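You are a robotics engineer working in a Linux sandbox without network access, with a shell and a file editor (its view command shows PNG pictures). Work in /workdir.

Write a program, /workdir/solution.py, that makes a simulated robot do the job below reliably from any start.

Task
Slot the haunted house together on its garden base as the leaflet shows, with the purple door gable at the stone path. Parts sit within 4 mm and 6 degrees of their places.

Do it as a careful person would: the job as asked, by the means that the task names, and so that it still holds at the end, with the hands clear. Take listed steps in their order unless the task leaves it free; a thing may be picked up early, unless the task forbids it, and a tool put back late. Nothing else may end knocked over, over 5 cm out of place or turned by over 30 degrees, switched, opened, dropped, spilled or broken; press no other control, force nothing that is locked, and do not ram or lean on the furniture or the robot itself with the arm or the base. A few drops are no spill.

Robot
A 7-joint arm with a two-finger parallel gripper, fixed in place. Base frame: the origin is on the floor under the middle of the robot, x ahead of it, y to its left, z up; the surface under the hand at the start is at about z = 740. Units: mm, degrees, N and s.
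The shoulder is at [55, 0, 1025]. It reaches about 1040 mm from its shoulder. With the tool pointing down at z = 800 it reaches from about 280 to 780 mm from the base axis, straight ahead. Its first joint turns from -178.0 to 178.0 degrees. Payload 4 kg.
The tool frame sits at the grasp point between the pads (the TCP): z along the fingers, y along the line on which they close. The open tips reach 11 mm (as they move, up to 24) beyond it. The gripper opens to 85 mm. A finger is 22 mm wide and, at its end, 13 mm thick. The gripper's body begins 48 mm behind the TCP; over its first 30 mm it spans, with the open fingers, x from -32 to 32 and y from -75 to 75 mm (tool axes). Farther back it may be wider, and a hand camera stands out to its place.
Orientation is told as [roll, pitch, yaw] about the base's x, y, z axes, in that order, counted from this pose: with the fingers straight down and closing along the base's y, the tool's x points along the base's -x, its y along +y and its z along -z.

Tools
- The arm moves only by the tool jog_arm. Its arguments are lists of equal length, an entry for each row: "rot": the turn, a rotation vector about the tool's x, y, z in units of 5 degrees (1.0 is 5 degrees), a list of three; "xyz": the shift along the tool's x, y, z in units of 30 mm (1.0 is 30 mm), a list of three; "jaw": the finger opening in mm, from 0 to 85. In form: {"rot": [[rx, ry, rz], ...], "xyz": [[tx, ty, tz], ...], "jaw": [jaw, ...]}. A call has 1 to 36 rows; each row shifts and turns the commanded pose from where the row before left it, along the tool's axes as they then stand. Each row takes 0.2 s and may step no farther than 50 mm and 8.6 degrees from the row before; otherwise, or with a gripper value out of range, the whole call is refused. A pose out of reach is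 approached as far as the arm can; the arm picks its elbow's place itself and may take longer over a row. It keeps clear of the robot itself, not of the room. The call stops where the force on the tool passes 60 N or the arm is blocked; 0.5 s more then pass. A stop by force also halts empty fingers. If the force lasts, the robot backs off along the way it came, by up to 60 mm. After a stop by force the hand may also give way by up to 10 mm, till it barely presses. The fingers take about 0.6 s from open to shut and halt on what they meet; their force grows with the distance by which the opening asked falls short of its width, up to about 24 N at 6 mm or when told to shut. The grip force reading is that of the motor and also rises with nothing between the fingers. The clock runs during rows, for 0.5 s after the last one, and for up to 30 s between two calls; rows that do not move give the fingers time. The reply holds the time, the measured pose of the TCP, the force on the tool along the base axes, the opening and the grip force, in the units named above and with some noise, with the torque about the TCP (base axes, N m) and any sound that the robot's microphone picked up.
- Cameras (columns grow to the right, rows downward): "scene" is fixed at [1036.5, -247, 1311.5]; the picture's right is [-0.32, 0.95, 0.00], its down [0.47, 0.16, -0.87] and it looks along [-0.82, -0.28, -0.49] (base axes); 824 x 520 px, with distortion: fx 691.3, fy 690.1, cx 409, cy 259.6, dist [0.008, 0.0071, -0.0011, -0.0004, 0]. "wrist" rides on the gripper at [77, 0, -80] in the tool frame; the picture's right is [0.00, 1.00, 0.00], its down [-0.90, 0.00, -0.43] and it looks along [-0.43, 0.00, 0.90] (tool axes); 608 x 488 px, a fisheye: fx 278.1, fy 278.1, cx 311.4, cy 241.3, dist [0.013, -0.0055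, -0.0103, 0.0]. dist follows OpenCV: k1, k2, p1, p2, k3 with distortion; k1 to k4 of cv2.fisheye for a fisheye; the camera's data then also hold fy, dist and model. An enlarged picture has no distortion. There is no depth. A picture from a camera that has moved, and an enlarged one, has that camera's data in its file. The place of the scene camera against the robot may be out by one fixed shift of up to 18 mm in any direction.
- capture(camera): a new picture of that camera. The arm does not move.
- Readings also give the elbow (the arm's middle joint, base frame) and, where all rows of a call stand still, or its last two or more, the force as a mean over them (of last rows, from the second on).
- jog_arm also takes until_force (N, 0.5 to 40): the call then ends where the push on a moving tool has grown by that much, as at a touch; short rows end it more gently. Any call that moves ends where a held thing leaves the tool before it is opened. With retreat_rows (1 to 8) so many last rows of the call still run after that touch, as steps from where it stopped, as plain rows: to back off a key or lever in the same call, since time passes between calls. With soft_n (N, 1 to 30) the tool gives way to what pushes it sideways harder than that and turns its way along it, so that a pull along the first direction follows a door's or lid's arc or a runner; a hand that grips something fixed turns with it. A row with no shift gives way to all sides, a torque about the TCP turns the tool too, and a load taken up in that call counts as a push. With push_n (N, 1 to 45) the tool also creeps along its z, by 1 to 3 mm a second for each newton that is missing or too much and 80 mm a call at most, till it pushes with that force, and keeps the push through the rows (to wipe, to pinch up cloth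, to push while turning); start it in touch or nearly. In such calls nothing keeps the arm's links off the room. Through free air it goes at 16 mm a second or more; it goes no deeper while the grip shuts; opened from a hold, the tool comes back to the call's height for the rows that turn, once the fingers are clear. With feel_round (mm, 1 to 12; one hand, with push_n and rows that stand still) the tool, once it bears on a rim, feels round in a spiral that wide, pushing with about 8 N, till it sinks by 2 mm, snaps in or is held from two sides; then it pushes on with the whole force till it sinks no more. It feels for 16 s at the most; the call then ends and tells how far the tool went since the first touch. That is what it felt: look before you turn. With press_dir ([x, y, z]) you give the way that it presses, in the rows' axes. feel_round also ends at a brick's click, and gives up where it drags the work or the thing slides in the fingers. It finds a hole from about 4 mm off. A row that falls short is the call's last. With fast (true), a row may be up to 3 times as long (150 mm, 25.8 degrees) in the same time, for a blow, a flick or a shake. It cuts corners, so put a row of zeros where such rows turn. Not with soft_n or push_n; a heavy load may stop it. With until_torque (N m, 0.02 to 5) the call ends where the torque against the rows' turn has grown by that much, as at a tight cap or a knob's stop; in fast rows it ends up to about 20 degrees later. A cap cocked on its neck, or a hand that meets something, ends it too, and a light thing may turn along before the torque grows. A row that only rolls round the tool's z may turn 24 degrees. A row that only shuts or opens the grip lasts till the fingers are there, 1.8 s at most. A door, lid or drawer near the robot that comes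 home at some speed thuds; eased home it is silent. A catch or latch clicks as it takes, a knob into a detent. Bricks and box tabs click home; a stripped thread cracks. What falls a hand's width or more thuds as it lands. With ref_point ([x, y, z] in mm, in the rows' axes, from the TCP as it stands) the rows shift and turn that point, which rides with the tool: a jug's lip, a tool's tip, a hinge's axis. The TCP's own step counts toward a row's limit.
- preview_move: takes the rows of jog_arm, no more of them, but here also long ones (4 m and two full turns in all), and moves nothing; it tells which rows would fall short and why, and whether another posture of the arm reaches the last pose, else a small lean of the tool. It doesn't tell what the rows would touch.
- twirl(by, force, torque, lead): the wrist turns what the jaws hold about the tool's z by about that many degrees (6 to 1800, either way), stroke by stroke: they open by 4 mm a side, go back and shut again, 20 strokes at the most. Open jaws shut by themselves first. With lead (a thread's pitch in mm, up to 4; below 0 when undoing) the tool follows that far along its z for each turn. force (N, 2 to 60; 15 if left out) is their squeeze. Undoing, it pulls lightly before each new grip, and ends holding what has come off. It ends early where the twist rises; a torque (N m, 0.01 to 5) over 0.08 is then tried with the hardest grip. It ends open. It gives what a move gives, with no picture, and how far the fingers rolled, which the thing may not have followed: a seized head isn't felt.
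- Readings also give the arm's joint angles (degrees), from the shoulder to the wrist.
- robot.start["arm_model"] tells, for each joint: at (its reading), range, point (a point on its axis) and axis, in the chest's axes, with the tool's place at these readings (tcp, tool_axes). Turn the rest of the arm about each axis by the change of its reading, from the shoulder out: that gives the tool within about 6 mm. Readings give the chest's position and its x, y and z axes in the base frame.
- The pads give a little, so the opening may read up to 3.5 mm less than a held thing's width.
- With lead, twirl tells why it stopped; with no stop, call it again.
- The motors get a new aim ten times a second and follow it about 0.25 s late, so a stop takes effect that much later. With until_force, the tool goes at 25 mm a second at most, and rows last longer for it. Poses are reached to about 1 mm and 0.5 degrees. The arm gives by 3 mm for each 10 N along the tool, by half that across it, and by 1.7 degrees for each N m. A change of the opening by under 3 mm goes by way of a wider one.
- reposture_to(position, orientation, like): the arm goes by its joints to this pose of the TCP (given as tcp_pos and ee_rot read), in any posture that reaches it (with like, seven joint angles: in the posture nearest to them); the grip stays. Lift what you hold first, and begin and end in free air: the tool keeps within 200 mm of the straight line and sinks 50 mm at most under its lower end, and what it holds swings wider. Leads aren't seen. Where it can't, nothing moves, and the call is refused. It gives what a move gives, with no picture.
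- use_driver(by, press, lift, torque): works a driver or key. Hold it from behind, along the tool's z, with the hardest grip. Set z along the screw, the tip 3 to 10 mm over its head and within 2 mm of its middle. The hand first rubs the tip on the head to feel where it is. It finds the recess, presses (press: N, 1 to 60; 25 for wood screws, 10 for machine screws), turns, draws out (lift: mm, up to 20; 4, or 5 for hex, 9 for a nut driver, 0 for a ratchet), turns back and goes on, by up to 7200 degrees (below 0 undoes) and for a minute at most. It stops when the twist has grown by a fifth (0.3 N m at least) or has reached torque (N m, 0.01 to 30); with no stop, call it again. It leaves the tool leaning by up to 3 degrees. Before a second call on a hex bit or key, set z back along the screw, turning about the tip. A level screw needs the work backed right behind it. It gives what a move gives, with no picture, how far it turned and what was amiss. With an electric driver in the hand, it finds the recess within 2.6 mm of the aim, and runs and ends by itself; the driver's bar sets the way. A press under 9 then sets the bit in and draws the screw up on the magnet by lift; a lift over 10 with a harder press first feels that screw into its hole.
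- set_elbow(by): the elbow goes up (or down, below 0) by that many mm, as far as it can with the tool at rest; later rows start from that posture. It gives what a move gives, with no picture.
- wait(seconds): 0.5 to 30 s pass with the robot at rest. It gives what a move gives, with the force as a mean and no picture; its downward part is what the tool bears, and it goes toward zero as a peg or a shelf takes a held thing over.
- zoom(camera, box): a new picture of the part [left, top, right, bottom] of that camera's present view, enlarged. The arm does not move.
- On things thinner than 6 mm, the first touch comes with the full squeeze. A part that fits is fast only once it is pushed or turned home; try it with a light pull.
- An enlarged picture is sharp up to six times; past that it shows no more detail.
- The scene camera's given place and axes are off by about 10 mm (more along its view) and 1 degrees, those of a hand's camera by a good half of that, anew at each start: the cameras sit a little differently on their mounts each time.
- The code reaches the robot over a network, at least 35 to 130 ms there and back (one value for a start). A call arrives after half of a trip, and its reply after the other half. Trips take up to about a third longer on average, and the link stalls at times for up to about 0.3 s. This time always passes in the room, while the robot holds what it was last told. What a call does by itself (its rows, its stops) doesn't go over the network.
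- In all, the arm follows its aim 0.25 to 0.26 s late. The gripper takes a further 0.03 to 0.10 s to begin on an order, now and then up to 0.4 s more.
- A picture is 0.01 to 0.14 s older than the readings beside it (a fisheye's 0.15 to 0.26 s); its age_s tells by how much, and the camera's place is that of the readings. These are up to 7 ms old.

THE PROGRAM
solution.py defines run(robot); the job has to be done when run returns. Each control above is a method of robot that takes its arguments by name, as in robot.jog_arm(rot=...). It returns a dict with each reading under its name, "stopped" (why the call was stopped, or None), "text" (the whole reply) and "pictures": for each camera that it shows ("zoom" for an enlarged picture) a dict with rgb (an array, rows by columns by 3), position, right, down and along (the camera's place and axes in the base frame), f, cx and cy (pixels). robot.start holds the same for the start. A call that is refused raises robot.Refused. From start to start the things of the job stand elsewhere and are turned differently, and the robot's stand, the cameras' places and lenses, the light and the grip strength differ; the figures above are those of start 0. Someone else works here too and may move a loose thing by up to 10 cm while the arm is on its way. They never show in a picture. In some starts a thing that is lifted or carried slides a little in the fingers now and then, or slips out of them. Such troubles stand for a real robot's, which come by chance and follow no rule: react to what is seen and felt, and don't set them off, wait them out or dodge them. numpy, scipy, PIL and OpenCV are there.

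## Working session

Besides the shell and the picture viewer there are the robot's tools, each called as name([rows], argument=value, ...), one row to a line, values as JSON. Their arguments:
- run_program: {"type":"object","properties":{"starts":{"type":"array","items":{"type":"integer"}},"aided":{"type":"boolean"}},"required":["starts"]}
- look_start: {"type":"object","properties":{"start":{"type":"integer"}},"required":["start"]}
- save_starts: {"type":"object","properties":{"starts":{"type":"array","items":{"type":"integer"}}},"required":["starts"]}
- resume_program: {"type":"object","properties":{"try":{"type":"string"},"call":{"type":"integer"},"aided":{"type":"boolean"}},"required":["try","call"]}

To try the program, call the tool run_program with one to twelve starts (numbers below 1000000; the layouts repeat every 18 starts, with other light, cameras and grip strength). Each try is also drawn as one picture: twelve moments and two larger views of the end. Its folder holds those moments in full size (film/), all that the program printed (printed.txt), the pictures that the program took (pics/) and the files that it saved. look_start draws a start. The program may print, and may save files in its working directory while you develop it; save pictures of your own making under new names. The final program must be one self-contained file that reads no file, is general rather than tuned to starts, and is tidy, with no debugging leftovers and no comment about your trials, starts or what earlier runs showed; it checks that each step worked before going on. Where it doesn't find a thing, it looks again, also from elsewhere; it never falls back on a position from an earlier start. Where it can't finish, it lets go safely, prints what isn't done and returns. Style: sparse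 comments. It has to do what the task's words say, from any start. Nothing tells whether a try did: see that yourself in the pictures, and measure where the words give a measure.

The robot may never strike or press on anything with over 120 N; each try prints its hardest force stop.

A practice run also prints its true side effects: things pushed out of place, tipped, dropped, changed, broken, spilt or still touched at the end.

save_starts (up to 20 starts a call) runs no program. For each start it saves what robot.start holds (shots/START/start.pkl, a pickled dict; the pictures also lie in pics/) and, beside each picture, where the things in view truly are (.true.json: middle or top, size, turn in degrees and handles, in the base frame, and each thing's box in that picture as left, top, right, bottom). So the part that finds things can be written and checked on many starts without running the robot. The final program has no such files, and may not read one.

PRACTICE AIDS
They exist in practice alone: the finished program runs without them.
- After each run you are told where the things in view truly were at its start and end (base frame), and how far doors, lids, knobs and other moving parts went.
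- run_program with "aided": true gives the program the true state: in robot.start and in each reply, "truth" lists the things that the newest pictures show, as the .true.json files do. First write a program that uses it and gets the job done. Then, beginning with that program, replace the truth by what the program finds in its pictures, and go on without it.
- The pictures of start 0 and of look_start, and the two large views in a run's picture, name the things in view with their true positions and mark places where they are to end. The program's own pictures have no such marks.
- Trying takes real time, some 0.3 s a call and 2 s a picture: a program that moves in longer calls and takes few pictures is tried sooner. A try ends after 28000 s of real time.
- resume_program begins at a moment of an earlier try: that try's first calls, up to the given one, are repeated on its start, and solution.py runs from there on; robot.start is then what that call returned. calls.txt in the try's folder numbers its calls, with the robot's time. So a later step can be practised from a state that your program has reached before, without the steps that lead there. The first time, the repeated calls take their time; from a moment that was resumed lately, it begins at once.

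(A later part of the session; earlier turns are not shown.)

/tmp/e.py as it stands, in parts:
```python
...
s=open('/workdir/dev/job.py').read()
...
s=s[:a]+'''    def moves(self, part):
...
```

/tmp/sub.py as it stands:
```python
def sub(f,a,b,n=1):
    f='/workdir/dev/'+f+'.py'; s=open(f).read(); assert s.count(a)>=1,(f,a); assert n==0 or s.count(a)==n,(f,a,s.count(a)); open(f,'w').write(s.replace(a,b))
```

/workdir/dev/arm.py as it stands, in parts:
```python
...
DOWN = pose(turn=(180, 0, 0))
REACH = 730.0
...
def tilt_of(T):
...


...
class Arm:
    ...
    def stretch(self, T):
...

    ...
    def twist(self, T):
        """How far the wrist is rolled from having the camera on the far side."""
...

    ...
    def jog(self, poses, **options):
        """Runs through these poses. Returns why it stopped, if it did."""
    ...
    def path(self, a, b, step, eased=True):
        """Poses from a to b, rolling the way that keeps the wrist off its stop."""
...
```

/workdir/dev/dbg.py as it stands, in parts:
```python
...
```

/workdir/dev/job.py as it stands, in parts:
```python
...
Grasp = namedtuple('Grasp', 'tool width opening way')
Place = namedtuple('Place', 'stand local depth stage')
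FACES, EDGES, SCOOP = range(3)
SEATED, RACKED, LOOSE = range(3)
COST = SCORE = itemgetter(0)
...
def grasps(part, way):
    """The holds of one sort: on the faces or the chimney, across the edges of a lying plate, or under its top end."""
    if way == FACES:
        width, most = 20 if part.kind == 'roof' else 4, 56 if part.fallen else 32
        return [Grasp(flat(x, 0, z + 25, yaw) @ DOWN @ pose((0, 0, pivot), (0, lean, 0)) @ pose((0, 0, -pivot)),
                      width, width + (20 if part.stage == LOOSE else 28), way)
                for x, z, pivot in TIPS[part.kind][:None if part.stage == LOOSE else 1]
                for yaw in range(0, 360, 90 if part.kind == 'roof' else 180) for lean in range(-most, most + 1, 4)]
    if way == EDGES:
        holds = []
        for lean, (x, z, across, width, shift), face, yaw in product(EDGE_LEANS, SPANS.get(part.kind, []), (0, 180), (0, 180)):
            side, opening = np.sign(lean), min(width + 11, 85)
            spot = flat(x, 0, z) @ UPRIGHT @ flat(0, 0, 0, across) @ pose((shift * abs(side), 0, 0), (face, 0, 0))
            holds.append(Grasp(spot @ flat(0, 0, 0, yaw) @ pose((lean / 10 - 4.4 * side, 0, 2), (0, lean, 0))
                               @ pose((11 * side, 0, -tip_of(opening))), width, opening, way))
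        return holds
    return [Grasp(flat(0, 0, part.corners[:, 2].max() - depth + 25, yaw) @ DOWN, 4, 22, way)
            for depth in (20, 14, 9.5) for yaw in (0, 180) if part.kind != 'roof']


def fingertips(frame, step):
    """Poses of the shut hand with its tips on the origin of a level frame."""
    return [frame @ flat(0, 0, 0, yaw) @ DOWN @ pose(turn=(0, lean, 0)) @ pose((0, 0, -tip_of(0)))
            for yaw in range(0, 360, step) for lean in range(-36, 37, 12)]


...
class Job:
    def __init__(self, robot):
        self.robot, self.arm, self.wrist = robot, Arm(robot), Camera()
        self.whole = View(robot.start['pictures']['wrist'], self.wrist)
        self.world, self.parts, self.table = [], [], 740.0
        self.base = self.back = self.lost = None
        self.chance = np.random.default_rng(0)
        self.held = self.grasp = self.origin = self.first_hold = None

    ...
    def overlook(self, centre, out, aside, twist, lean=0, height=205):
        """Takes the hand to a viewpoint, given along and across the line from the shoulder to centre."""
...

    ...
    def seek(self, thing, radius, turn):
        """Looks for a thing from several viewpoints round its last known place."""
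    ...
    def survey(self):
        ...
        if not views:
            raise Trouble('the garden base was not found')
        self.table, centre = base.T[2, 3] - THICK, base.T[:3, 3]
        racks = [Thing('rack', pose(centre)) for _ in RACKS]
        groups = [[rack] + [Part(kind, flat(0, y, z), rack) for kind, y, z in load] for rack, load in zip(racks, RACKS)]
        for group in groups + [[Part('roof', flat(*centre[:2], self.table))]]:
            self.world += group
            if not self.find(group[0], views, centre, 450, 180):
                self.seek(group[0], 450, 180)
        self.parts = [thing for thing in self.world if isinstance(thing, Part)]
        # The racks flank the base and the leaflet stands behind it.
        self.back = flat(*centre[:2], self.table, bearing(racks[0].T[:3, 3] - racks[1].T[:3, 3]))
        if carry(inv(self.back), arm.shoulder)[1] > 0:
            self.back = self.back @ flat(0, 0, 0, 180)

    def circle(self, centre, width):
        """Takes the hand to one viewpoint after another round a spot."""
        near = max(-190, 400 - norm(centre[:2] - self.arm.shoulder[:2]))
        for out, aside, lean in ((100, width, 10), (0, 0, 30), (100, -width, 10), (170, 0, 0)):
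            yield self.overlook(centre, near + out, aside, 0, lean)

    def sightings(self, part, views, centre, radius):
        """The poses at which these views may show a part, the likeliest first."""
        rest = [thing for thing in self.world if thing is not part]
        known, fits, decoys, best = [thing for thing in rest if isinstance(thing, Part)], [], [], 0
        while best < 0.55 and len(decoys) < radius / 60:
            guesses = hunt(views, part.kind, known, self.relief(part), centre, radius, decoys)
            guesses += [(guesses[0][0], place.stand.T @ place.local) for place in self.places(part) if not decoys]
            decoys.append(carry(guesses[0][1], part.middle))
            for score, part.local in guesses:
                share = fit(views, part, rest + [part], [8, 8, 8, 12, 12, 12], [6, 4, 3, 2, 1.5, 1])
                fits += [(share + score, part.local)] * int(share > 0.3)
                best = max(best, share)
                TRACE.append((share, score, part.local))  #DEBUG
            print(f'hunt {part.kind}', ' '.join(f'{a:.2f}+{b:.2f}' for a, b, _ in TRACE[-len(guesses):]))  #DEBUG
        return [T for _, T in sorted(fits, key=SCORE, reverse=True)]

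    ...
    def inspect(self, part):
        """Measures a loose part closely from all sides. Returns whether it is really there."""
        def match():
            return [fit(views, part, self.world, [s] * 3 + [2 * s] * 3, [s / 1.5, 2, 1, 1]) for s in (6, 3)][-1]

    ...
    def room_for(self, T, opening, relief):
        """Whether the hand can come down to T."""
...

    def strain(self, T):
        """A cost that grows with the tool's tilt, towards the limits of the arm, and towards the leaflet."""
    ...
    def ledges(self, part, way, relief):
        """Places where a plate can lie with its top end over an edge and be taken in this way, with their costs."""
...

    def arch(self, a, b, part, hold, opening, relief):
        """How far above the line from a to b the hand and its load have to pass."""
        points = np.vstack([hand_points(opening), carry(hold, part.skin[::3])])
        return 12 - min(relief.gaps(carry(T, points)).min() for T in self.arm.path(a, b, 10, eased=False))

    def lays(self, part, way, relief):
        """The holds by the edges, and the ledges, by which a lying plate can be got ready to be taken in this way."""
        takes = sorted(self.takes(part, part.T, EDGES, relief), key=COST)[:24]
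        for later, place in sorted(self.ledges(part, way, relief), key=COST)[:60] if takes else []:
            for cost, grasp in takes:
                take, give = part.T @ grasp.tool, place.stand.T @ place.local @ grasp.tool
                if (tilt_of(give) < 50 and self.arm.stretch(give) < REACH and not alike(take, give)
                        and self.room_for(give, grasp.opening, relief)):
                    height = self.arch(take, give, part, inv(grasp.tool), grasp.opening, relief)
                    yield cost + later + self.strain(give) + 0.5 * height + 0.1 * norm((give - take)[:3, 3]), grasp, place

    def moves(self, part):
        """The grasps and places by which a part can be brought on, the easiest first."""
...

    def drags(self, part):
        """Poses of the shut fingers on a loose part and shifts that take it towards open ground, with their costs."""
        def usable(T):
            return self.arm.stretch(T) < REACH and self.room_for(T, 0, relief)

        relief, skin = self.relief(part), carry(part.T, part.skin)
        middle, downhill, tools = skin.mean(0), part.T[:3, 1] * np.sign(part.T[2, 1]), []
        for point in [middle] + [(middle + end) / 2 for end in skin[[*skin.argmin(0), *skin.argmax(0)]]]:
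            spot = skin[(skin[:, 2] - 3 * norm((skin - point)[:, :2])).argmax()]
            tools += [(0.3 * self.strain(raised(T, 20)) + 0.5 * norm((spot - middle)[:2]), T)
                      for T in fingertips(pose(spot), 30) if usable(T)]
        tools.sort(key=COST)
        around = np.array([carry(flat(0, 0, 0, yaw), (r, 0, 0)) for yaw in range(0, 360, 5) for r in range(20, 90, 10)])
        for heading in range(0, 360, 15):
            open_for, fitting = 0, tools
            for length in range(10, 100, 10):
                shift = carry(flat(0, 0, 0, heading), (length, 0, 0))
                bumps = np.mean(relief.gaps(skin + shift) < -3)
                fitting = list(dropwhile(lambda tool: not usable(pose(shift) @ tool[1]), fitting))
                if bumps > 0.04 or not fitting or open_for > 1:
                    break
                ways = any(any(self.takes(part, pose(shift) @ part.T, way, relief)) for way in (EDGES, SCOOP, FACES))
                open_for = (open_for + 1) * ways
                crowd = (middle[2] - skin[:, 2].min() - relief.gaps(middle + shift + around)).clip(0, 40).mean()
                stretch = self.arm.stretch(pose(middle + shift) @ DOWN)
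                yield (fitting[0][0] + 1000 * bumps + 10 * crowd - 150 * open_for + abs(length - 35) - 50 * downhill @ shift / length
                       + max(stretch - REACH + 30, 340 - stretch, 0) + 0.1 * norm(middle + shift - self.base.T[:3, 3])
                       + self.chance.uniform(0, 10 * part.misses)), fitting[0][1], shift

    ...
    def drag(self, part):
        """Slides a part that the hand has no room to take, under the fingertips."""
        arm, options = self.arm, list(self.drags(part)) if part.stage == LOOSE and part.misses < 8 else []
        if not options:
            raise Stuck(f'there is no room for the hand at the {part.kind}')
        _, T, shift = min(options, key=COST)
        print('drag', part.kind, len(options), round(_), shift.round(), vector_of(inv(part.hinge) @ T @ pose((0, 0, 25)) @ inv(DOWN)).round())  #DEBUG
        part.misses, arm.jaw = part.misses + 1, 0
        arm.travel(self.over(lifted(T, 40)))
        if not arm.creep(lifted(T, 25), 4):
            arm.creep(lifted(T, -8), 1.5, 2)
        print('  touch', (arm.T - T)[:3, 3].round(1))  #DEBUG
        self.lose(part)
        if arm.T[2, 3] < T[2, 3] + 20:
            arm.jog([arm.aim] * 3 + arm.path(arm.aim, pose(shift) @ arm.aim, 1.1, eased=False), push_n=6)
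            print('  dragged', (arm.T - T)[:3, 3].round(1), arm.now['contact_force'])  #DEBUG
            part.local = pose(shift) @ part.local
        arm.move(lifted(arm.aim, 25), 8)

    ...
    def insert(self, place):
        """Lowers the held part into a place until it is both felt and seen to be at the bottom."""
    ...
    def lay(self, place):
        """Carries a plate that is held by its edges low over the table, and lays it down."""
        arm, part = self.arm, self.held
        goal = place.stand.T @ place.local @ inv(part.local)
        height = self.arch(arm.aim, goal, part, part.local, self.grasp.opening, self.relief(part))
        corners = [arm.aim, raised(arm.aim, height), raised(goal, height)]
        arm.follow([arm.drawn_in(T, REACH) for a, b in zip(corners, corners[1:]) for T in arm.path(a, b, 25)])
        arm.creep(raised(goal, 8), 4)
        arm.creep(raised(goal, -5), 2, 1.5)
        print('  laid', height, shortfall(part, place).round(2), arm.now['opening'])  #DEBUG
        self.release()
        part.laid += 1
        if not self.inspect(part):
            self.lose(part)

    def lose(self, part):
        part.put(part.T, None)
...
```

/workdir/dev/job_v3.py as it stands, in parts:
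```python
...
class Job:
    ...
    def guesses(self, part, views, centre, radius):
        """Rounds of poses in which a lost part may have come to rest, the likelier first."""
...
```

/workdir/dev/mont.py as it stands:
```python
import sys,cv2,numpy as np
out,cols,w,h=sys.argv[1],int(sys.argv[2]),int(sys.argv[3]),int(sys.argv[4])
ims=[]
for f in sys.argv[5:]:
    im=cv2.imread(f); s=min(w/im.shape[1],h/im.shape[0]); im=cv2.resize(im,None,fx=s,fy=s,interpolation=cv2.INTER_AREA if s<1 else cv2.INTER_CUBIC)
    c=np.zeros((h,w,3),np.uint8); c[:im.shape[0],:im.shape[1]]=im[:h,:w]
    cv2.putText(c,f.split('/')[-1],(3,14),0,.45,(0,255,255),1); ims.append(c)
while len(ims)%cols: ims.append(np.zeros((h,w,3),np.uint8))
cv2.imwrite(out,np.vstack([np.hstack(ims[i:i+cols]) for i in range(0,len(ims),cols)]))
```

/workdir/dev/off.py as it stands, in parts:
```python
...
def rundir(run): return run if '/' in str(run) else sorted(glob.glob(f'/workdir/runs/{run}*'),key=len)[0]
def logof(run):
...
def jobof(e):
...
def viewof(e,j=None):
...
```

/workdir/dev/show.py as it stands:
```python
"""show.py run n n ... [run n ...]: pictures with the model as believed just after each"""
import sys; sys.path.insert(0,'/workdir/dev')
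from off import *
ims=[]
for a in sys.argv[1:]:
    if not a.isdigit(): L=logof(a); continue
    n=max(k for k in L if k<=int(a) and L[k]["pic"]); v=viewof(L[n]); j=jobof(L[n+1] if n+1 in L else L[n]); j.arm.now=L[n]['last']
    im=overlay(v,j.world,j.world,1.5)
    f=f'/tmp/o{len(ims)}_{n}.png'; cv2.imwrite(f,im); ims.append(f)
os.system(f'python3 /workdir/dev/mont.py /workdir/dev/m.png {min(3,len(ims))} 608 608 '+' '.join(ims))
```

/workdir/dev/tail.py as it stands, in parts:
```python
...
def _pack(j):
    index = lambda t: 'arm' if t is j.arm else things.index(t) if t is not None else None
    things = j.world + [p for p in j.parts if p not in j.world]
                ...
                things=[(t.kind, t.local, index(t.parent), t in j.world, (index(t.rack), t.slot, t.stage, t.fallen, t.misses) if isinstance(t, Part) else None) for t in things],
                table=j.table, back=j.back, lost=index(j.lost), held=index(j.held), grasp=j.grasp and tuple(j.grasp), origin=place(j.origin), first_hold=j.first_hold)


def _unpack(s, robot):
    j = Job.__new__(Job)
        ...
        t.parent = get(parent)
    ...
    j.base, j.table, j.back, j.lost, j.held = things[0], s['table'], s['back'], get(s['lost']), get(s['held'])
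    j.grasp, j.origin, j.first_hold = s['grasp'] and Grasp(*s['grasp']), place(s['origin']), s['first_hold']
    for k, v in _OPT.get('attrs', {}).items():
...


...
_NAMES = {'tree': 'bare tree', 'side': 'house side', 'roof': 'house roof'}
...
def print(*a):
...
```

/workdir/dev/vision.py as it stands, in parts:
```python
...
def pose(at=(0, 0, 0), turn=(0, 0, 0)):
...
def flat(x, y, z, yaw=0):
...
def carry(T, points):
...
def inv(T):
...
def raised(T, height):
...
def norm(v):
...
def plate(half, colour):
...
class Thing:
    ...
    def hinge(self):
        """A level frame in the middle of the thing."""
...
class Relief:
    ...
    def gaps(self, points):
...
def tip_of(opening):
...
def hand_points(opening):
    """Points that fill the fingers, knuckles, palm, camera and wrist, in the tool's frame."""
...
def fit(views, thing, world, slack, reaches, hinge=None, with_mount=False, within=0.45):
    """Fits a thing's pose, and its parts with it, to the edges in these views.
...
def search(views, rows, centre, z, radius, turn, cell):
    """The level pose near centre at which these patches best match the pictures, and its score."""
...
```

```bash
cd /workdir; for f in vision arm job; do cp dev/$f.py dev/${f}_v10.py; done; python3 - <<'E'
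exec(open('/tmp/sub.py').read())
sub('job','''    if way == EDGES:
        holds = []
''','''    if way == EDGES and part.kind == 'roof':
        return [Grasp(flat(0, 0, 89, yaw) @ DOWN @ pose(turn=(0, lean, 0)) @ pose((0, 0, 7 - tip_of(40))), 20, 40, way)
                for lean in range(64, 112, 4) for yaw in (0, 180)]
    if way == EDGES:
        holds = []
''')
sub('job','''    """The holds of one sort: on the faces or the chimney, across the edges of a lying plate, or under its top end."""''',
 '''    """The holds of one sort: to set a part in, to lay a fallen one down better, or to scoop up a lying plate."""''')
sub('job','''    return [frame @ flat(0, 0, 0, yaw) @ DOWN @ pose(turn=(0, lean, 0)) @ pose((0, 0, -tip_of(0)))''',
'''    return [frame @ flat(0, 0, abs(lean) / 5.5, yaw) @ DOWN @ pose(turn=(0, lean, 0)) @ pose((0, 0, -tip_of(0)))''')
sub('job','''                self.seek(group[0], 450, 180)
        self.parts''','''                self.seek(group[0], 450, 180)
        self.clearing = self.world[-1].T[:2, 3]
        self.parts''')
sub('job','''        self.base = self.back = self.lost = None''','''        self.base = self.back = self.clearing = self.lost = None''')
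sub('job','''        known, fits, decoys, best = [thing for thing in rest if isinstance(thing, Part)], [], [], 0
''','''        known, fits, decoys, best = [thing for thing in rest if isinstance(thing, Part)], [], [], 0
        expected = [part.T] + [place.stand.T @ place.local for place in self.places(part)]
''')
sub('job','''            guesses += [(guesses[0][0], place.stand.T @ place.local) for place in self.places(part) if not decoys]
''','''            guesses += [(guesses[0][0], T) for T in expected if not decoys]
''')
sub('job','''    def arch(self, a, b''','''    def perches(self, roof, relief):
        """Places where the roof can be set on one eave, so as to rock back onto both, with their costs."""
        side, spots = -np.sign(roof.T[2, 0]), sorted(product(range(-60, 61, 20), repeat=2), key=norm)
        for yaw in range(0, 360, 20):
            levels = (flat(*(self.clearing + spot), self.table, yaw) for spot in spots)
            level = next((T for T in levels if relief.gaps(carry(T, roof.skin * (1.2, 1.2, 0))).min() > -1), None)
            for slope in (20, 30, 40) if level is not None else ():
                tipped = pose((62 * side, 0, 0), (0, slope * side, 0)) @ pose((-62 * side, 0, 0))
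                yield slope + norm(level[:2, 3] - self.clearing), Place(self.base, inv(self.base.T) @ level @ tipped, 0, LOOSE)

    def arch(self, a, b''')
sub('job','''        """The holds by the edges, and the ledges, by which a lying plate can be got ready to be taken in this way."""
        takes = sorted(self.takes(part, part.T, EDGES, relief), key=COST)[:24]
        for later, place in sorted(self.ledges(part, way, relief), key=COST)[:60] if takes else []:
''','''        """The holds and places by which a fallen part can be got ready to be taken in this way."""
        takes = sorted(self.takes(part, part.T, EDGES, relief), key=COST)[:24]
        places = self.perches(part, relief) if part.kind == 'roof' else self.ledges(part, way, relief)
        for later, place in sorted(places, key=COST)[:60] if takes else []:
''')
sub('job','''    def drags(self, part):
        """Poses of the shut fingers on a loose part and shifts that take it towards open ground, with their costs."""
        def usable(T):
            return self.arm.stretch(T) < REACH and self.room_for(T, 0, relief)

        relief, skin = self.relief(part), carry(part.T, part.skin)
''','''    def shoves(self, part, heading, relief):
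        """Poses of the shut fingers on the ground just behind a part, with their costs."""
        frame = flat(*carry(part.T, part.skin).mean(0)[:2], 0, heading)
        skin = carry(inv(frame) @ part.T, part.skin)
        rear = skin[abs(skin[:, 1]) < 12]
        rear = rear[rear[:, 0] < rear[:, 0].min() + 4]
        spot = frame @ pose((rear[:, 0].min() - 19, 0, 0))
        ground = -relief.gaps(carry(spot, hand_points(0) * (0.5, 0.1, 0))).min()
        return [(0.3 * self.strain(raised(T, 20)) + tilt_of(T), T, 2) for T in fingertips(raised(spot, ground), 90)
                if rear[:, 2].max() > ground + 2.5 and self.room_for(T, 0, relief)]

    def drags(self, part):
        """Poses and presses of the shut fingers, and shifts that take a part towards open ground, with their costs."""
        def usable(T):
            return self.arm.stretch(T) < REACH and self.room_for(T, 0, relief)

        relief, whole, skin = self.relief(part), self.relief(), carry(part.T, part.skin)
''')
sub('job','''            tools += [(0.3 * self.strain(raised(T, 20)) + 0.5 * norm((spot - middle)[:2]), T)
                      for T in fingertips(pose(spot), 30) if usable(T)]
        tools.sort(key=COST)
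''','''            grade = min(30 + 400 * norm(part.T[2, ::2]), 150)
            tools += [(0.3 * self.strain(raised(T, 20)) + 0.5 * norm((spot - middle)[:2]) + grade, T, 6)
                      for T in fingertips(pose(spot), 30) if usable(T)]
''')
sub('job','''            open_for, fitting = 0, tools
''','''            open_for, fitting = 0, sorted(tools + self.shoves(part, heading, whole), key=COST)
''')
sub('job','''                       + self.chance.uniform(0, 10 * part.misses)), fitting[0][1], shift''','''                       + self.chance.uniform(0, 25 * part.misses)), *fitting[0][1:], shift''')
sub('job','''        """Slides a part that the hand has no room to take, under the fingertips."""''','''        """Slides a part that the hand has no room to take, with the fingertips behind it or on it."""''')
sub('job','''        _, T, shift = min(options, key=COST)
        print('drag', part.kind, len(options), round(_), shift''','''        _, T, press, shift = min(options, key=COST)
        print('drag', part.kind, len(options), round(_), 'press', press, shift''')
sub('job','''            arm.jog([arm.aim] * 3 + arm.path(arm.aim, pose(shift) @ arm.aim, 1.1, eased=False), push_n=6)
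            print('  dragged\'''','''            goal = pose(shift * (1 + 6 / norm(shift))) @ arm.aim
            arm.jog([arm.aim] * 3 + arm.path(arm.aim, goal, 1.1, eased=False), push_n=press)
            print('  dragged\'''')
sub('job','''        """Carries a plate that is held by its edges low over the table, and lays it down."""''','''        """Carries a fallen part low over the table, and lays it down to be found and taken anew."""''')
sub('job','''        if not self.inspect(part):
            self.lose(part)

    def lose''','''        self.lose(part)

    def lose''')
sub('tail',"table=j.table, back=j.back,","table=j.table, back=j.back, clearing=j.clearing,")
sub('tail',"    j.grasp, j.origin, j.first_hold = s","    j.clearing = s.get('clearing')\n    j.grasp, j.origin, j.first_hold = s")
E
grep -n "inspect" dev/job.py; grep -E "inspect roof" runs/030*/dbg.txt runs/02*/dbg.txt | cut -c1-150 | awk -F: '!s[$1]++'
```

```text
297:                if self.inspect(part):
303:    def inspect(self, part):
315:        print(f'inspect {part.kind} {share:.2f}', vector_of(part.hinge)[:3].round(1), part.T[:3, 1:3].T.round(2).tolist())  #DEBUG
runs/030_start212/dbg.txt:[241 462s] inspect roof 0.81 [ 353.3 -453.6  795.8] [[-0.97, -0.24, 0.0], [-0.03, 0.13, 0.99]]
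runs/030_start230/dbg.txt:[200 398s] inspect roof 0.54 [ 289.3 -403.   772.4] [[0.98, 0.19, -0.02], [-0.17, 0.87, -0.47]]
runs/030_start233/dbg.txt:[217 433s] inspect roof 0.84 [ 243.4 -455.2  788. ] [[0.41, -0.91, -0.0], [-0.0, -0.0, 1.0]]
runs/030_start234/dbg.txt:[358 660s] inspect roof 0.40 [ 202.8 -486.   785.7] [[-0.58, 0.81, 0.02], [-0.73, -0.52, -0.44]]
runs/030_start235/dbg.txt:[213 428s] inspect roof 0.87 [ 304.  -365.9  788.8] [[-0.38, -0.92, -0.0], [-0.01, 0.0, 1.0]]
runs/030_start236/dbg.txt:[167 350s] inspect roof 0.37 [ 210.1 -366.4  785.2] [[0.18, -0.93, -0.32], [0.81, 0.33, -0.49]]
runs/030_start237/dbg.txt:[174 330s] inspect roof 0.70 [ 403.4 -428.4  796. ] [[0.13, 0.98, -0.17], [0.02, 0.17, 0.99]]
runs/030_start238/dbg.txt:[228 450s] inspect roof 0.66 [ 138.3 -437.2  771.7] [[-0.33, 0.94, -0.0], [0.82, 0.29, -0.49]]
runs/030_start243/dbg.txt:[212 394s] inspect roof 0.76 [ 525.5 -162.7  772. ] [[0.28, -0.96, 0.0], [0.84, 0.24, -0.48]]
```

```bash
cd /workdir; export OMP_NUM_THREADS=1; grep -E "roof|truth" runs/030_start236/dbg.txt | sed -n '/DROP roof/,$p' | cut -c1-170 | head -14;  grep -E "roof|truth" runs/030_start234/dbg.txt | sed -n '/DROP roof/,$p' | cut -c1-170 | head -12; python3 dev/show.py 030_start236 161 163 165 030_start230 194 196 198
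```

```text
[147 293s] DROP roof 1 0.58 [ 249. -522.  892.]
[149 296s] Setback: the roof slipped
[159 310s] hunt roof 0.28+0.20 0.10+0.19 0.35+0.18 0.38+0.17 0.08+0.16 0.08+0.14 0.34+0.14 0.22+0.14 0.11+0.20 0.10+0.20
[159 310s] hunt roof 0.08+0.19 0.13+0.13 0.09+0.11 0.14+0.10 0.07+0.10 0.10+0.07 0.15+0.07 0.21+0.06
[159 310s] hunt roof 0.25+0.03 0.20+0.02 0.13+0.02 0.32+0.02 0.15+0.01 0.06+-0.00 0.22+-0.00 0.14+-0.01
[167 350s] hunt roof 0.18+-0.10 0.15+-0.11 0.12+-0.12 0.21+-0.12 0.08+-0.13 0.00+-0.10 0.00+-0.10
[167 350s] inspect roof 0.37 [ 210.1 -366.4  785.2] [[0.18, -0.93, -0.32], [0.81, 0.33, -0.49]]
[167 350s]      truth: est-true [ 12.    2.1 -10. ] tilt est/true 119.3 119 <<<<<
[175 372s] hunt roof 0.26+-0.08 0.15+-0.09 0.19+-0.10 0.29+-0.11 0.12+-0.11 0.00+-0.08 0.00+-0.08
[175 372s] inspect roof 0.19 [ 214.8 -371.5  781.9] [[-0.1, 0.94, 0.32], [0.87, 0.24, -0.44]]
[175 372s]      truth: est-true [-13.7  -8.5  -4.4] tilt est/true 116.1 119 <<<<<
[183 396s] hunt roof 0.69+0.41 0.32+0.39 0.33+0.38 0.57+0.38 0.25+0.36 0.22+0.36 0.36+0.35 0.10+0.33 0.07+0.41 0.07+0.41
[191 426s] inspect roof 0.80 [ 212.4 -359.7  770.9] [[-0.14, 0.99, -0.0], [0.87, 0.12, -0.48]]
[191 426s]      truth: est-true [-0.3 -0.7  1.2] tilt est/true 119.0 119 
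[338 605s] DROP roof 1 0.66 [ 352. -511.  891.]
[340 608s] Setback: the roof slipped
[350 621s] hunt roof 0.23+0.19 0.14+0.18 0.34+0.17 0.18+0.17 0.11+0.17 0.17+0.16 0.12+0.16 0.12+0.16 0.10+0.19 0.10+0.19
[350 621s] hunt roof 0.44+0.18 0.14+0.15 0.19+0.15 0.11+0.14 0.25+0.13 0.17+0.13 0.12+0.11 0.19+0.11
[350 621s] hunt roof 0.22+0.15 0.26+0.14 0.20+0.13 0.13+0.10 0.12+0.09 0.20+0.08 0.12+0.07 0.22+0.06
[358 660s] hunt roof 0.12+-0.14 0.08+-0.15 0.10+-0.16 0.09+-0.18 0.11+-0.18 0.11+-0.14 0.11+-0.14
[358 660s] inspect roof 0.40 [ 202.8 -486.   785.7] [[-0.58, 0.81, 0.02], [-0.73, -0.52, -0.44]]
[358 660s]      truth: est-true [-2.2  0.8  0.6] tilt est/true 116.2 119 <<<<<
[366 684s] hunt roof 0.13+-0.14 0.09+-0.15 0.08+-0.17 0.08+-0.17 0.09+-0.18 0.03+-0.14 0.03+-0.14
[366 684s] inspect roof 0.16 [ 209.3 -483.8  792.3] [[0.62, -0.79, -0.02], [-0.75, -0.58, -0.32]]
[366 684s]      truth: est-true [-2.   1.4 -8. ] tilt est/true 108.6 119 <<<<<
[374 708s] hunt roof 0.52+0.29 0.38+0.23 0.22+0.23 0.22+0.23 0.11+0.22 0.21+0.22 0.26+0.21 0.09+0.21 0.09+0.29 0.09+0.29
```

View /workdir/dev/m.png

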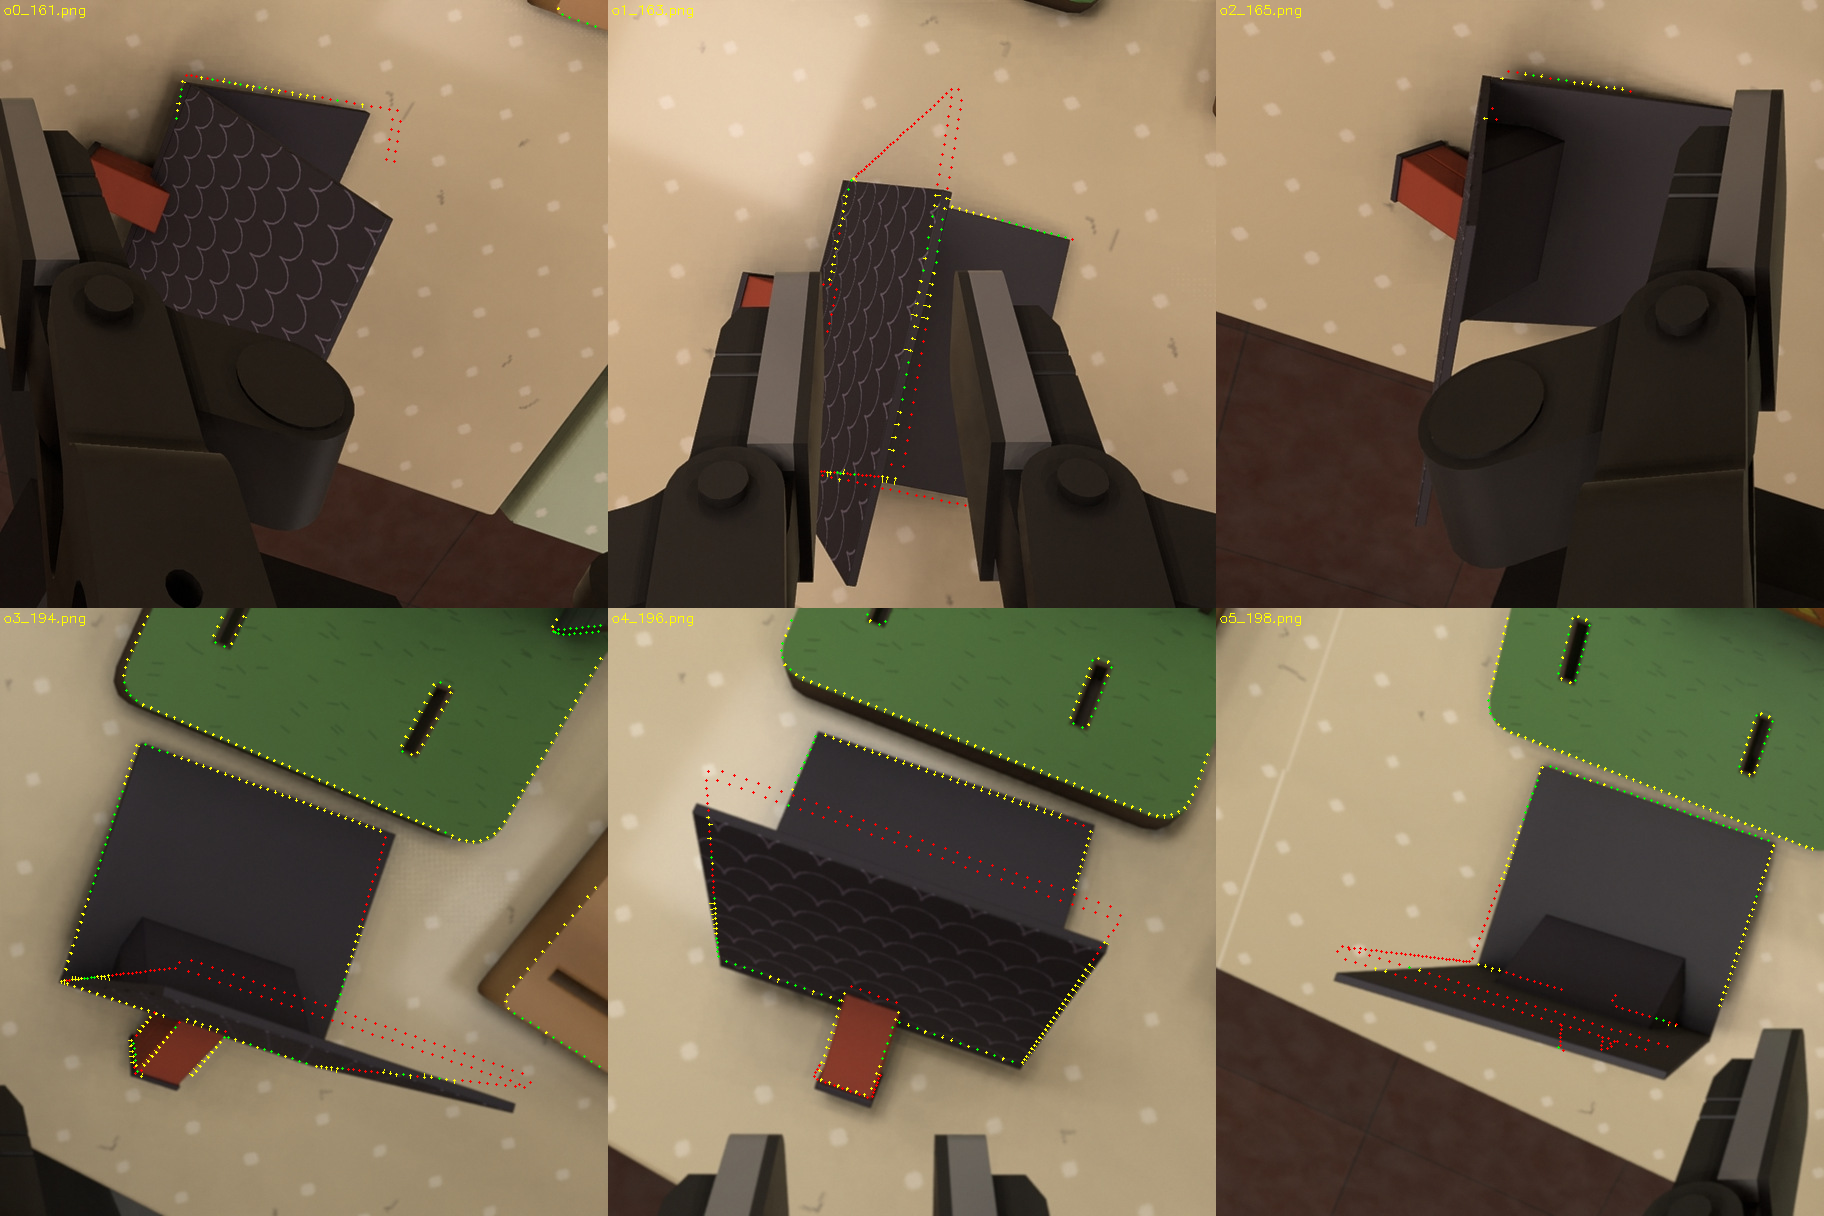

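```bash
cd /workdir; export OMP_NUM_THREADS=1; python3 - <<'E'
exec(open('/tmp/sub.py').read())
sub('job','''        near = max(-190, 400 - norm(centre[:2] - self.arm.shoulder[:2]))
        for out, aside, lean in ((100, width, 10), (0, 0, 30), (100, -width, 10), (170, 0, 0)):
            yield self.overlook(centre, near + out, aside, 0, lean)
''','''        room = norm(centre[:2] - self.arm.shoulder[:2]) - 280
        for back, aside, lean in ((90, width, 10), (190, 0, 30), (90, -width, 10), (20, 0, 0)):
            yield self.overlook(centre, -min(back, room), aside, 0, np.clip((room - back) / 4.5, 0, lean))
''')
E
cat > dev/t30.py <<'E'
import sys,time; sys.path.insert(0,'/workdir/dev')
from off import *
# roof fits in inspect views with different reaches
for run in sys.argv[1:]:
    L=logof(run); txt=open(rundir(run)+'/dbg.txt').read().split('\n')
    for line in txt:
        if 'inspect roof' in line:
            n=int(line[1:].split()[0]); ns=[k for k in range(n-7,n+1) if L[k]['name']=='zoom']
            j=jobof(L[ns[0]]); p=[q for q in j.parts if q.kind=='roof'][0]; views=[viewof(L[k],j) for k in ns]
            tr=[t for k in ns for t in (L[k]['truth'] or []) if t['name']=='house roof']; first=p.local; out=[]
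            for stages in ((6,3),(12,6,3),(20,12,6,3)):
                p.local=first
                sh=[fit(views,p,j.world,[s]*3+[2*s]*3,[s/1.5,s/3,1,1]) for s in stages][-1]
                out.append(f"{sh:.2f} {norm(carry(p.T,p.middle)-j.arm.offset-tr[-1]['centre']):.1f} {np.degrees(np.arccos(p.T[2,2]))-tr[-1]['tilt']:.1f}" if tr else f'{sh:.2f}')
            print(run,n,line.split()[4],out)
E
python3 dev/t30.py 030_start230 030_start234 030_start236 > /tmp/a.txt & python3 dev/t30.py 030_start238 030_start243 030_start237 030_start212 030_start233; wait; cat /tmp/a.txt
```

```text
030_start238 228 0.66 ['0.69 1.2 0.1', '0.69 1.2 0.1', '0.69 1.2 0.1']
030_start238 251 0.74 ['0.74 0.7 0.1', '0.74 0.7 0.1', '0.74 0.7 0.1']
030_start238 274 0.74 ['0.73 0.6 0.1', '0.73 0.6 0.1', '0.73 0.6 0.1']
030_start238 297 0.52 ['0.51 0.8 -1.1', '0.62 0.8 0.1', '0.62 0.8 0.1']
030_start238 320 0.59 ['0.56 1.3 -1.3', '0.69 0.9 0.2', '0.69 0.9 0.2']
030_start243 212 0.76 ['0.77 0.4 0.0', '0.77 0.5 -0.0', '0.77 0.5 -0.1']
030_start243 235 0.65 ['0.63 0.7 -1.6', '0.76 0.4 0.1', '0.76 0.4 0.1']
030_start243 258 0.66 ['0.64 0.8 -1.7', '0.80 0.6 0.1', '0.80 0.6 0.1']
030_start243 281 0.61 ['0.61 0.5 -1.7', '0.76 0.5 0.0', '0.76 0.5 0.0']
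030_start243 304 0.56 ['0.56 0.8 -1.4', '0.64 0.3 0.4', '0.64 0.3 0.5']
030_start237 174 0.70 ['0.71 0.8 0.6', '0.71 0.8 0.6', '0.71 0.8 0.6']
030_start212 241 0.81 ['0.79 0.8 -0.4', '0.79 0.8 -0.4', '0.79 0.8 -0.4']
030_start233 217 0.84 ['0.81 0.8 0.2', '0.81 0.8 0.2', '0.81 0.8 0.2']
030_start230 200 0.54 ['0.53 0.5 -1.3', '0.67 0.6 0.4', '0.67 0.6 0.4']
030_start230 223 0.72 ['0.71 0.7 0.3', '0.71 0.7 0.3', '0.71 0.7 0.3']
030_start230 247 0.64 ['0.63 0.4 0.3', '0.63 0.4 0.3', '0.63 0.4 0.3']
030_start230 270 0.62 ['0.63 0.5 0.2', '0.63 0.5 0.2', '0.63 0.5 0.2']
030_start230 293 0.58 ['0.57 0.6 0.4', '0.57 0.6 0.4', '0.57 0.6 0.4']
030_start234 358 0.40 ['0.36 1.7 -2.7', '0.61 1.3 -1.2', '0.75 0.9 0.1']
030_start234 366 0.16 ['0.17 8.8 -10.9', '0.15 7.7 -15.2', '0.19 8.3 -17.7']
030_start234 382 0.80 ['0.78 0.7 0.0', '0.78 0.7 0.0', '0.78 0.7 0.0']
030_start234 405 0.57 ['0.76 0.2 0.0', '0.76 0.2 0.0', '0.76 0.2 0.0']
030_start234 429 0.53 ['0.54 0.8 -1.1', '0.65 0.7 -0.1', '0.65 0.7 -0.1']
030_start234 452 0.76 ['0.74 1.2 0.3', '0.74 1.2 0.3', '0.74 1.2 0.3']
030_start234 476 0.68 ['0.67 0.9 -1.4', '0.77 0.9 0.2', '0.77 0.9 0.2']
030_start236 167 0.37 ['0.38 16.2 0.3', '0.38 17.1 -0.8', '0.40 16.8 -0.2']
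030_start236 175 0.19 ['0.20 16.3 -3.0', '0.19 18.7 -1.8', '0.19 17.6 -2.3']
030_start236 191 0.80 ['0.81 1.4 -0.0', '0.81 1.4 -0.0', '0.81 1.4 -0.0']
030_start236 215 0.83 ['0.81 1.3 0.1', '0.81 1.3 0.1', '0.81 1.3 0.1']
030_start236 238 0.74 ['0.74 1.2 0.1', '0.74 1.2 0.1', '0.74 1.2 0.1']
030_start236 262 0.76 ['0.75 1.5 0.1', '0.75 1.5 0.1', '0.75 1.5 0.1']
030_start236 286 0.61 ['0.62 1.2 -1.3', '0.69 1.9 0.1', '0.69 1.9 0.1']
```

```bash
cd /workdir; export OMP_NUM_THREADS=1; cat > dev/t31.py <<'E'
import sys,time,re; sys.path.insert(0,'/workdir/dev')
from off import *
R=[]
for run in sys.argv[1:]:
    L=logof(run); txt=open(rundir(run)+'/dbg.txt').read().split('\n')
    for line in txt:
        m=re.search(r'inspect ([a-z ]+) 0',line)
        if m and m.group(1)!='roof':
            kind=m.group(1)
            n=int(line[1:].split()[0]); ns=[k for k in range(n-7,n+1) if L[k]['name']=='zoom']
            j=jobof(L[ns[0]]); ps=[q for q in j.parts if q.kind==kind and q.stage==LOOSE and q in j.world] or [q for q in j.parts if q.kind==kind and not q.parent]
            if not ps: continue
            p=ps[0]; views=[viewof(L[k],j) for k in ns]
            tr=[t for k in ns for t in (L[k]['truth'] or []) if t['name']==_NAMES.get(kind,kind)]; first=p.local; out=[]
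            if not tr: continue
            for stages in ((6,3),(6,6,3,3),(12,6,3),(20,12,6,3)):
                p.local=first
                sh=[fit(views,p,j.world,[s]*3+[2*s]*3,[s/1.5,s/3,1,1]) for s in stages][-1]
                mid=carry(p.T,p.middle)-j.arm.offset; t=min(tr,key=lambda t:norm(mid-t['centre']))
                out.append((sh,norm(mid-t['centre']),abs(np.degrees(np.arccos(p.T[2,2]))-t['tilt'])))
            R.append(out); o=np.array(out)
            if np.ptp(o[:,0])>0.05: print(run,n,kind,o.round(2).tolist())
R=np.array(R); print(len(R),R.mean(0).round(2).tolist(),np.median(R,0).round(2).tolist())
E
sed -i 's/^from off import \*/from off import *\nfrom off import _NAMES/' dev/t31.py
python3 dev/t31.py 030_start230 030_start231 030_start232 030_start233 030_start212 > /tmp/a.txt & python3 dev/t31.py 030_start234 030_start235 030_start236 030_start238 030_start243 030_start237 ; wait; cat /tmp/a.txt
```

```text
030_start237 337 tree [[0.64, 3.51, 0.78], [0.75, 1.01, 0.07], [0.75, 1.03, 0.06], [0.75, 1.03, 0.06]]
25 [[0.78, 0.88, 0.33], [0.78, 0.78, 0.3], [0.78, 0.78, 0.3], [0.78, 0.78, 0.3]] [[0.78, 0.67, 0.29], [0.78, 0.67, 0.25], [0.78, 0.67, 0.25], [0.78, 0.67, 0.25]]
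030_start231 723 tree [[0.58, 2.32, 1.21], [0.85, 1.14, 0.38], [0.85, 1.14, 0.38], [0.85, 1.14, 0.38]]
49 [[0.82, 0.85, 0.23], [0.83, 0.82, 0.21], [0.83, 0.82, 0.21], [0.83, 0.82, 0.21]] [[0.83, 0.72, 0.17], [0.83, 0.72, 0.17], [0.84, 0.72, 0.17], [0.84, 0.72, 0.17]]
```

```bash
cd /workdir; export OMP_NUM_THREADS=1; python3 - <<'E'
exec(open('/tmp/sub.py').read())
sub('job','''[s / 1.5, 2, 1, 1]) for s in (6, 3)][-1]''','''[s / 1.5, s / 3, 1, 1]) for s in (20, 12, 6, 3)][-1]''')
E
cat > dev/t32.py <<'E'
import sys,time,re; sys.path.insert(0,'/workdir/dev')
from off import *
kind=sys.argv[1]
for run in sys.argv[2:]:
    L=logof(run); txt=open(rundir(run)+'/dbg.txt').read().split('\n')
    j0=jobof(L[40]); clearing=[q for q in j0.parts if q.kind=='roof'][0].T[:2,3]
    for line in txt:
        if f'drag {kind}' in line:
            n=int(line[1:].split()[0]); j=jobof(L[n+1]); j.clearing=clearing
            p=[q for q in j.parts if q.kind==kind and q.stage==LOOSE][0]; p.misses=0; t=time.time(); ms=j.moves(p)
            print(run,n,p.hinge[:3,3].round(),p.T[:3,2].round(2),len(ms),round(time.time()-t,1),end=' ')
            if ms:
                c,g,pl=ms[0]; take=p.T@g.tool; give=pl.stand.T@pl.local@g.tool
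                print('cost',round(c),'way',g.way,'tilt',round(tilt_of(take)),round(tilt_of(give)),'stretch',round(j.arm.stretch(take)),round(j.arm.stretch(give)),'twist',round(j.arm.twist(take)),round(j.arm.twist(give)),'slope',round(np.degrees(np.arccos(pl.local[2,2]))))
            else:
                t=time.time(); o=sorted(j.drags(p),key=COST); print('drags',len(o),round(time.time()-t,1),[(round(c),pr,s[:2].round().tolist(),round(tilt_of(T)),round(carry(T,(0,0,25))[2]-j.table)) for c,T,pr,s in o[:3]])
E
python3 dev/t32.py roof 030_start230 030_start234 030_start236 030_start238 030_start243 > /tmp/a.txt & (python3 dev/t32.py side 030_start232;python3 dev/t32.py tree 030_start230 030_start231; python3 dev/t32.py ghost 030_start230 030_start237) ; wait; cat /tmp/a.txt
```

```text
030_start232 119 [  53. -507.  754.] [ 0.    0.94 -0.35] 0 0.1 drags 139 10.1 [(185, 6, [0.0, 40.0], 0, 17), (186, 6, [10.0, 39.0], 0, 17), (188, 6, [20.0, 35.0], 0, 17)]
030_start232 143 [  53. -503.  753.] [ 0.    0.95 -0.31] 0 0.1 drags 144 10.3 [(182, 6, [0.0, 40.0], 0, 16), (182, 6, [10.0, 39.0], 0, 16), (184, 6, [-10.0, 39.0], 0, 16)]
030_start232 167 [  53. -501.  753.] [ 0.    0.95 -0.31] 0 0.1 drags 145 12.0 [(182, 6, [10.0, 39.0], 0, 15), (183, 6, [0.0, 40.0], 0, 15), (184, 6, [-10.0, 39.0], 0, 15)]
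030_start232 191 [  54. -500.  752.] [ 0.    0.95 -0.3 ] 0 0.1 drags 144 12.2 [(182, 6, [0.0, 40.0], 0, 15), (183, 6, [10.0, 39.0], 0, 15), (185, 6, [-10.0, 39.0], 0, 15)]
030_start230 431 [ 189. -474.  755.] [-0.47  0.86  0.2 ] 0 0.1 drags 46 2.6 [(-70, 6, [0.0, 70.0], 0, 18), (-37, 6, [-0.0, -20.0], 0, 18), (-36, 6, [10.0, 17.0], 0, 18)]
030_start230 455 [ 192. -436.  752.] [-0.57  0.82  0.08] 0 0.1 drags 92 5.1 [(186, 6, [0.0, 40.0], 0, 15), (187, 6, [10.0, 39.0], 0, 15), (188, 6, [-10.0, 39.0], 0, 15)]
030_start230 479 [ 188. -429.  752.] [-0.72  0.68  0.09] 0 0.1 drags 100 5.4 [(178, 6, [10.0, 39.0], 0, 14), (179, 6, [0.0, 40.0], 0, 14), (180, 6, [-10.0, 39.0], 0, 14)]
030_start230 502 [ 188. -429.  751.] [-0.75  0.66  0.08] 0 0.1 drags 100 4.4 [(181, 6, [0.0, 40.0], 0, 13), (182, 6, [10.0, 39.0], 0, 13), (183, 6, [-10.0, 39.0], 0, 13)]
030_start231 700 [ 145. -578.  778.] [ 0.98 -0.    0.18] 0 0.0 drags 83 4.5 [(-321, 2, [0.0, 30.0], 0, 62), (-320, 2, [-8.0, 29.0], 0, 62), (-314, 2, [-15.0, 26.0], 0, 63)]
030_start231 723 [ 146. -555.  754.] [ 0.98  0.09 -0.19] 0 0.1 drags 55 2.2 [(-72, 6, [14.0, 14.0], 0, 17), (-71, 6, [10.0, 17.0], 0, 17), (-70, 6, [5.0, 19.0], 0, 17)]
030_start230 325 [ 592. -420.  777.] [ 0.98 -0.13  0.18] 0 0.0 drags 153 4.8 [(-101, 6, [-78.0, -45.0], 0, 57), (-99, 6, [-77.0, -21.0], 0, 57), (-95, 6, [-35.0, 20.0], 0, 57)]
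030_start237 231 [ 473. -468.  764.] [ 0.83 -0.02 -0.56] 0 0.0 drags 85 3.3 [(219, 6, [-3.0, -10.0], 0, 45), (224, 6, [-39.0, 10.0], 0, 45), (224, 6, [-5.0, -9.0], 0, 45)]
030_start230 200 [ 289. -403.  772.] [-0.17  0.87 -0.47] 252 4.4 cost 316 way 1 tilt 30 48 stretch 287 621 twist 159 -121 slope 40
030_start230 223 [ 287. -405.  772.] [-0.16  0.86 -0.49] 252 5.3 cost 337 way 1 tilt 31 48 stretch 277 621 twist 160 -121 slope 40
030_start230 247 [ 285. -406.  772.] [-0.16  0.86 -0.49] 252 4.0 cost 336 way 1 tilt 31 48 stretch 278 621 twist 160 -121 slope 40
030_start230 270 [ 300. -408.  772.] [-0.13  0.86 -0.49] 252 4.2 cost 299 way 1 tilt 31 48 stretch 293 621 twist 156 -121 slope 40
030_start234 382 [ 203. -487.  787.] [-0.71 -0.51 -0.49] 0 0.0 drags 167 5.3 [(-157, 6, [-30.0, 52.0], 0, 126), (-156, 6, [-42.0, 42.0], 0, 126), (-151, 6, [-52.0, 30.0], 0, 126)]
030_start234 405 [ 200. -473.  787.] [-0.69 -0.55 -0.47] 0 0.1 drags 150 5.6 [(-165, 6, [-25.0, 43.0], 0, 114), (-164, 6, [-35.0, 35.0], 0, 114), (-162, 6, [-13.0, 48.0], 0, 114)]
030_start234 429 [ 199. -458.  787.] [-0.39 -0.8  -0.45] 0 0.1 drags 144 6.5 [(-76, 6, [28.0, 28.0], 0, 131), (-74, 6, [20.0, 35.0], 0, 131), (-70, 6, [10.0, 39.0], 0, 131)]
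030_start234 452 [ 194. -447.  785.] [-0.2  -0.9  -0.39] 0 0.1 drags 99 4.5 [(-110, 6, [35.0, 20.0], 0, 103), (-108, 6, [28.0, 28.0], 0, 103), (-108, 6, [29.0, 8.0], 0, 103)]
030_start236 191 [ 212. -360.  771.] [ 0.87  0.12 -0.48] 252 4.4 cost 175 way 1 tilt 47 42 stretch 534 362 twist 68 60 slope 30
030_start236 215 [ 211. -359.  771.] [ 0.87  0.11 -0.49] 252 3.7 cost 175 way 1 tilt 47 42 stretch 534 362 twist 68 60 slope 30
030_start236 238 [ 210. -357.  770.] [ 0.87  0.11 -0.49] 252 3.6 cost 175 way 1 tilt 47 42 stretch 531 362 twist 68 60 slope 30
030_start236 262 [ 209. -357.  771.] [ 0.87  0.12 -0.49] 252 4.2 cost 175 way 1 tilt 47 42 stretch 529 362 twist 69 60 slope 30
030_start238 228 [ 138. -437.  772.] [ 0.82  0.29 -0.49] 252 3.8 cost 177 way 1 tilt 47 42 stretch 484 349 twist 93 -29 slope 30
030_start238 251 [ 136. -439.  772.] [ 0.82  0.29 -0.49] 252 3.5 cost 177 way 1 tilt 47 42 stretch 482 349 twist 94 -29 slope 30
030_start238 274 [ 143. -466.  771.] [ 0.82  0.31 -0.49] 252 3.2 cost 176 way 1 tilt 47 42 stretch 504 349 twist 95 -29 slope 30
030_start238 297 [ 139. -464.  772.] [ 0.83  0.31 -0.47] 252 3.4 cost 175 way 1 tilt 46 42 stretch 498 349 twist 95 -29 slope 30
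030_start243 212 [ 526. -163.  772.] [ 0.84  0.24 -0.48] 0 0.1 drags 48 2.0 [(-165, 6, [5.0, -19.0], 0, 107), (-163, 6, [10.0, -17.0], 0, 107), (-163, 6, [-0.0, -20.0], 0, 107)]
030_start243 235 [ 530. -187.  772.] [ 0.85  0.25 -0.46] 180 2.2 cost 181 way 1 tilt 37 40 stretch 702 354 twist 36 29 slope 40
030_start243 258 [ 532. -207.  772.] [ 0.85  0.24 -0.46] 180 2.4 cost 182 way 1 tilt 33 44 stretch 693 340 twist 37 29 slope 40
030_start243 281 [ 527. -236.  772.] [ 0.85  0.24 -0.46] 0 0.0 drags 85 2.4 [(-110, 6, [-35.0, -20.0], 0, 98), (-99, 6, [-29.0, -8.0], 0, 98), (-89, 6, [-30.0, 0.0], 0, 98)]
```

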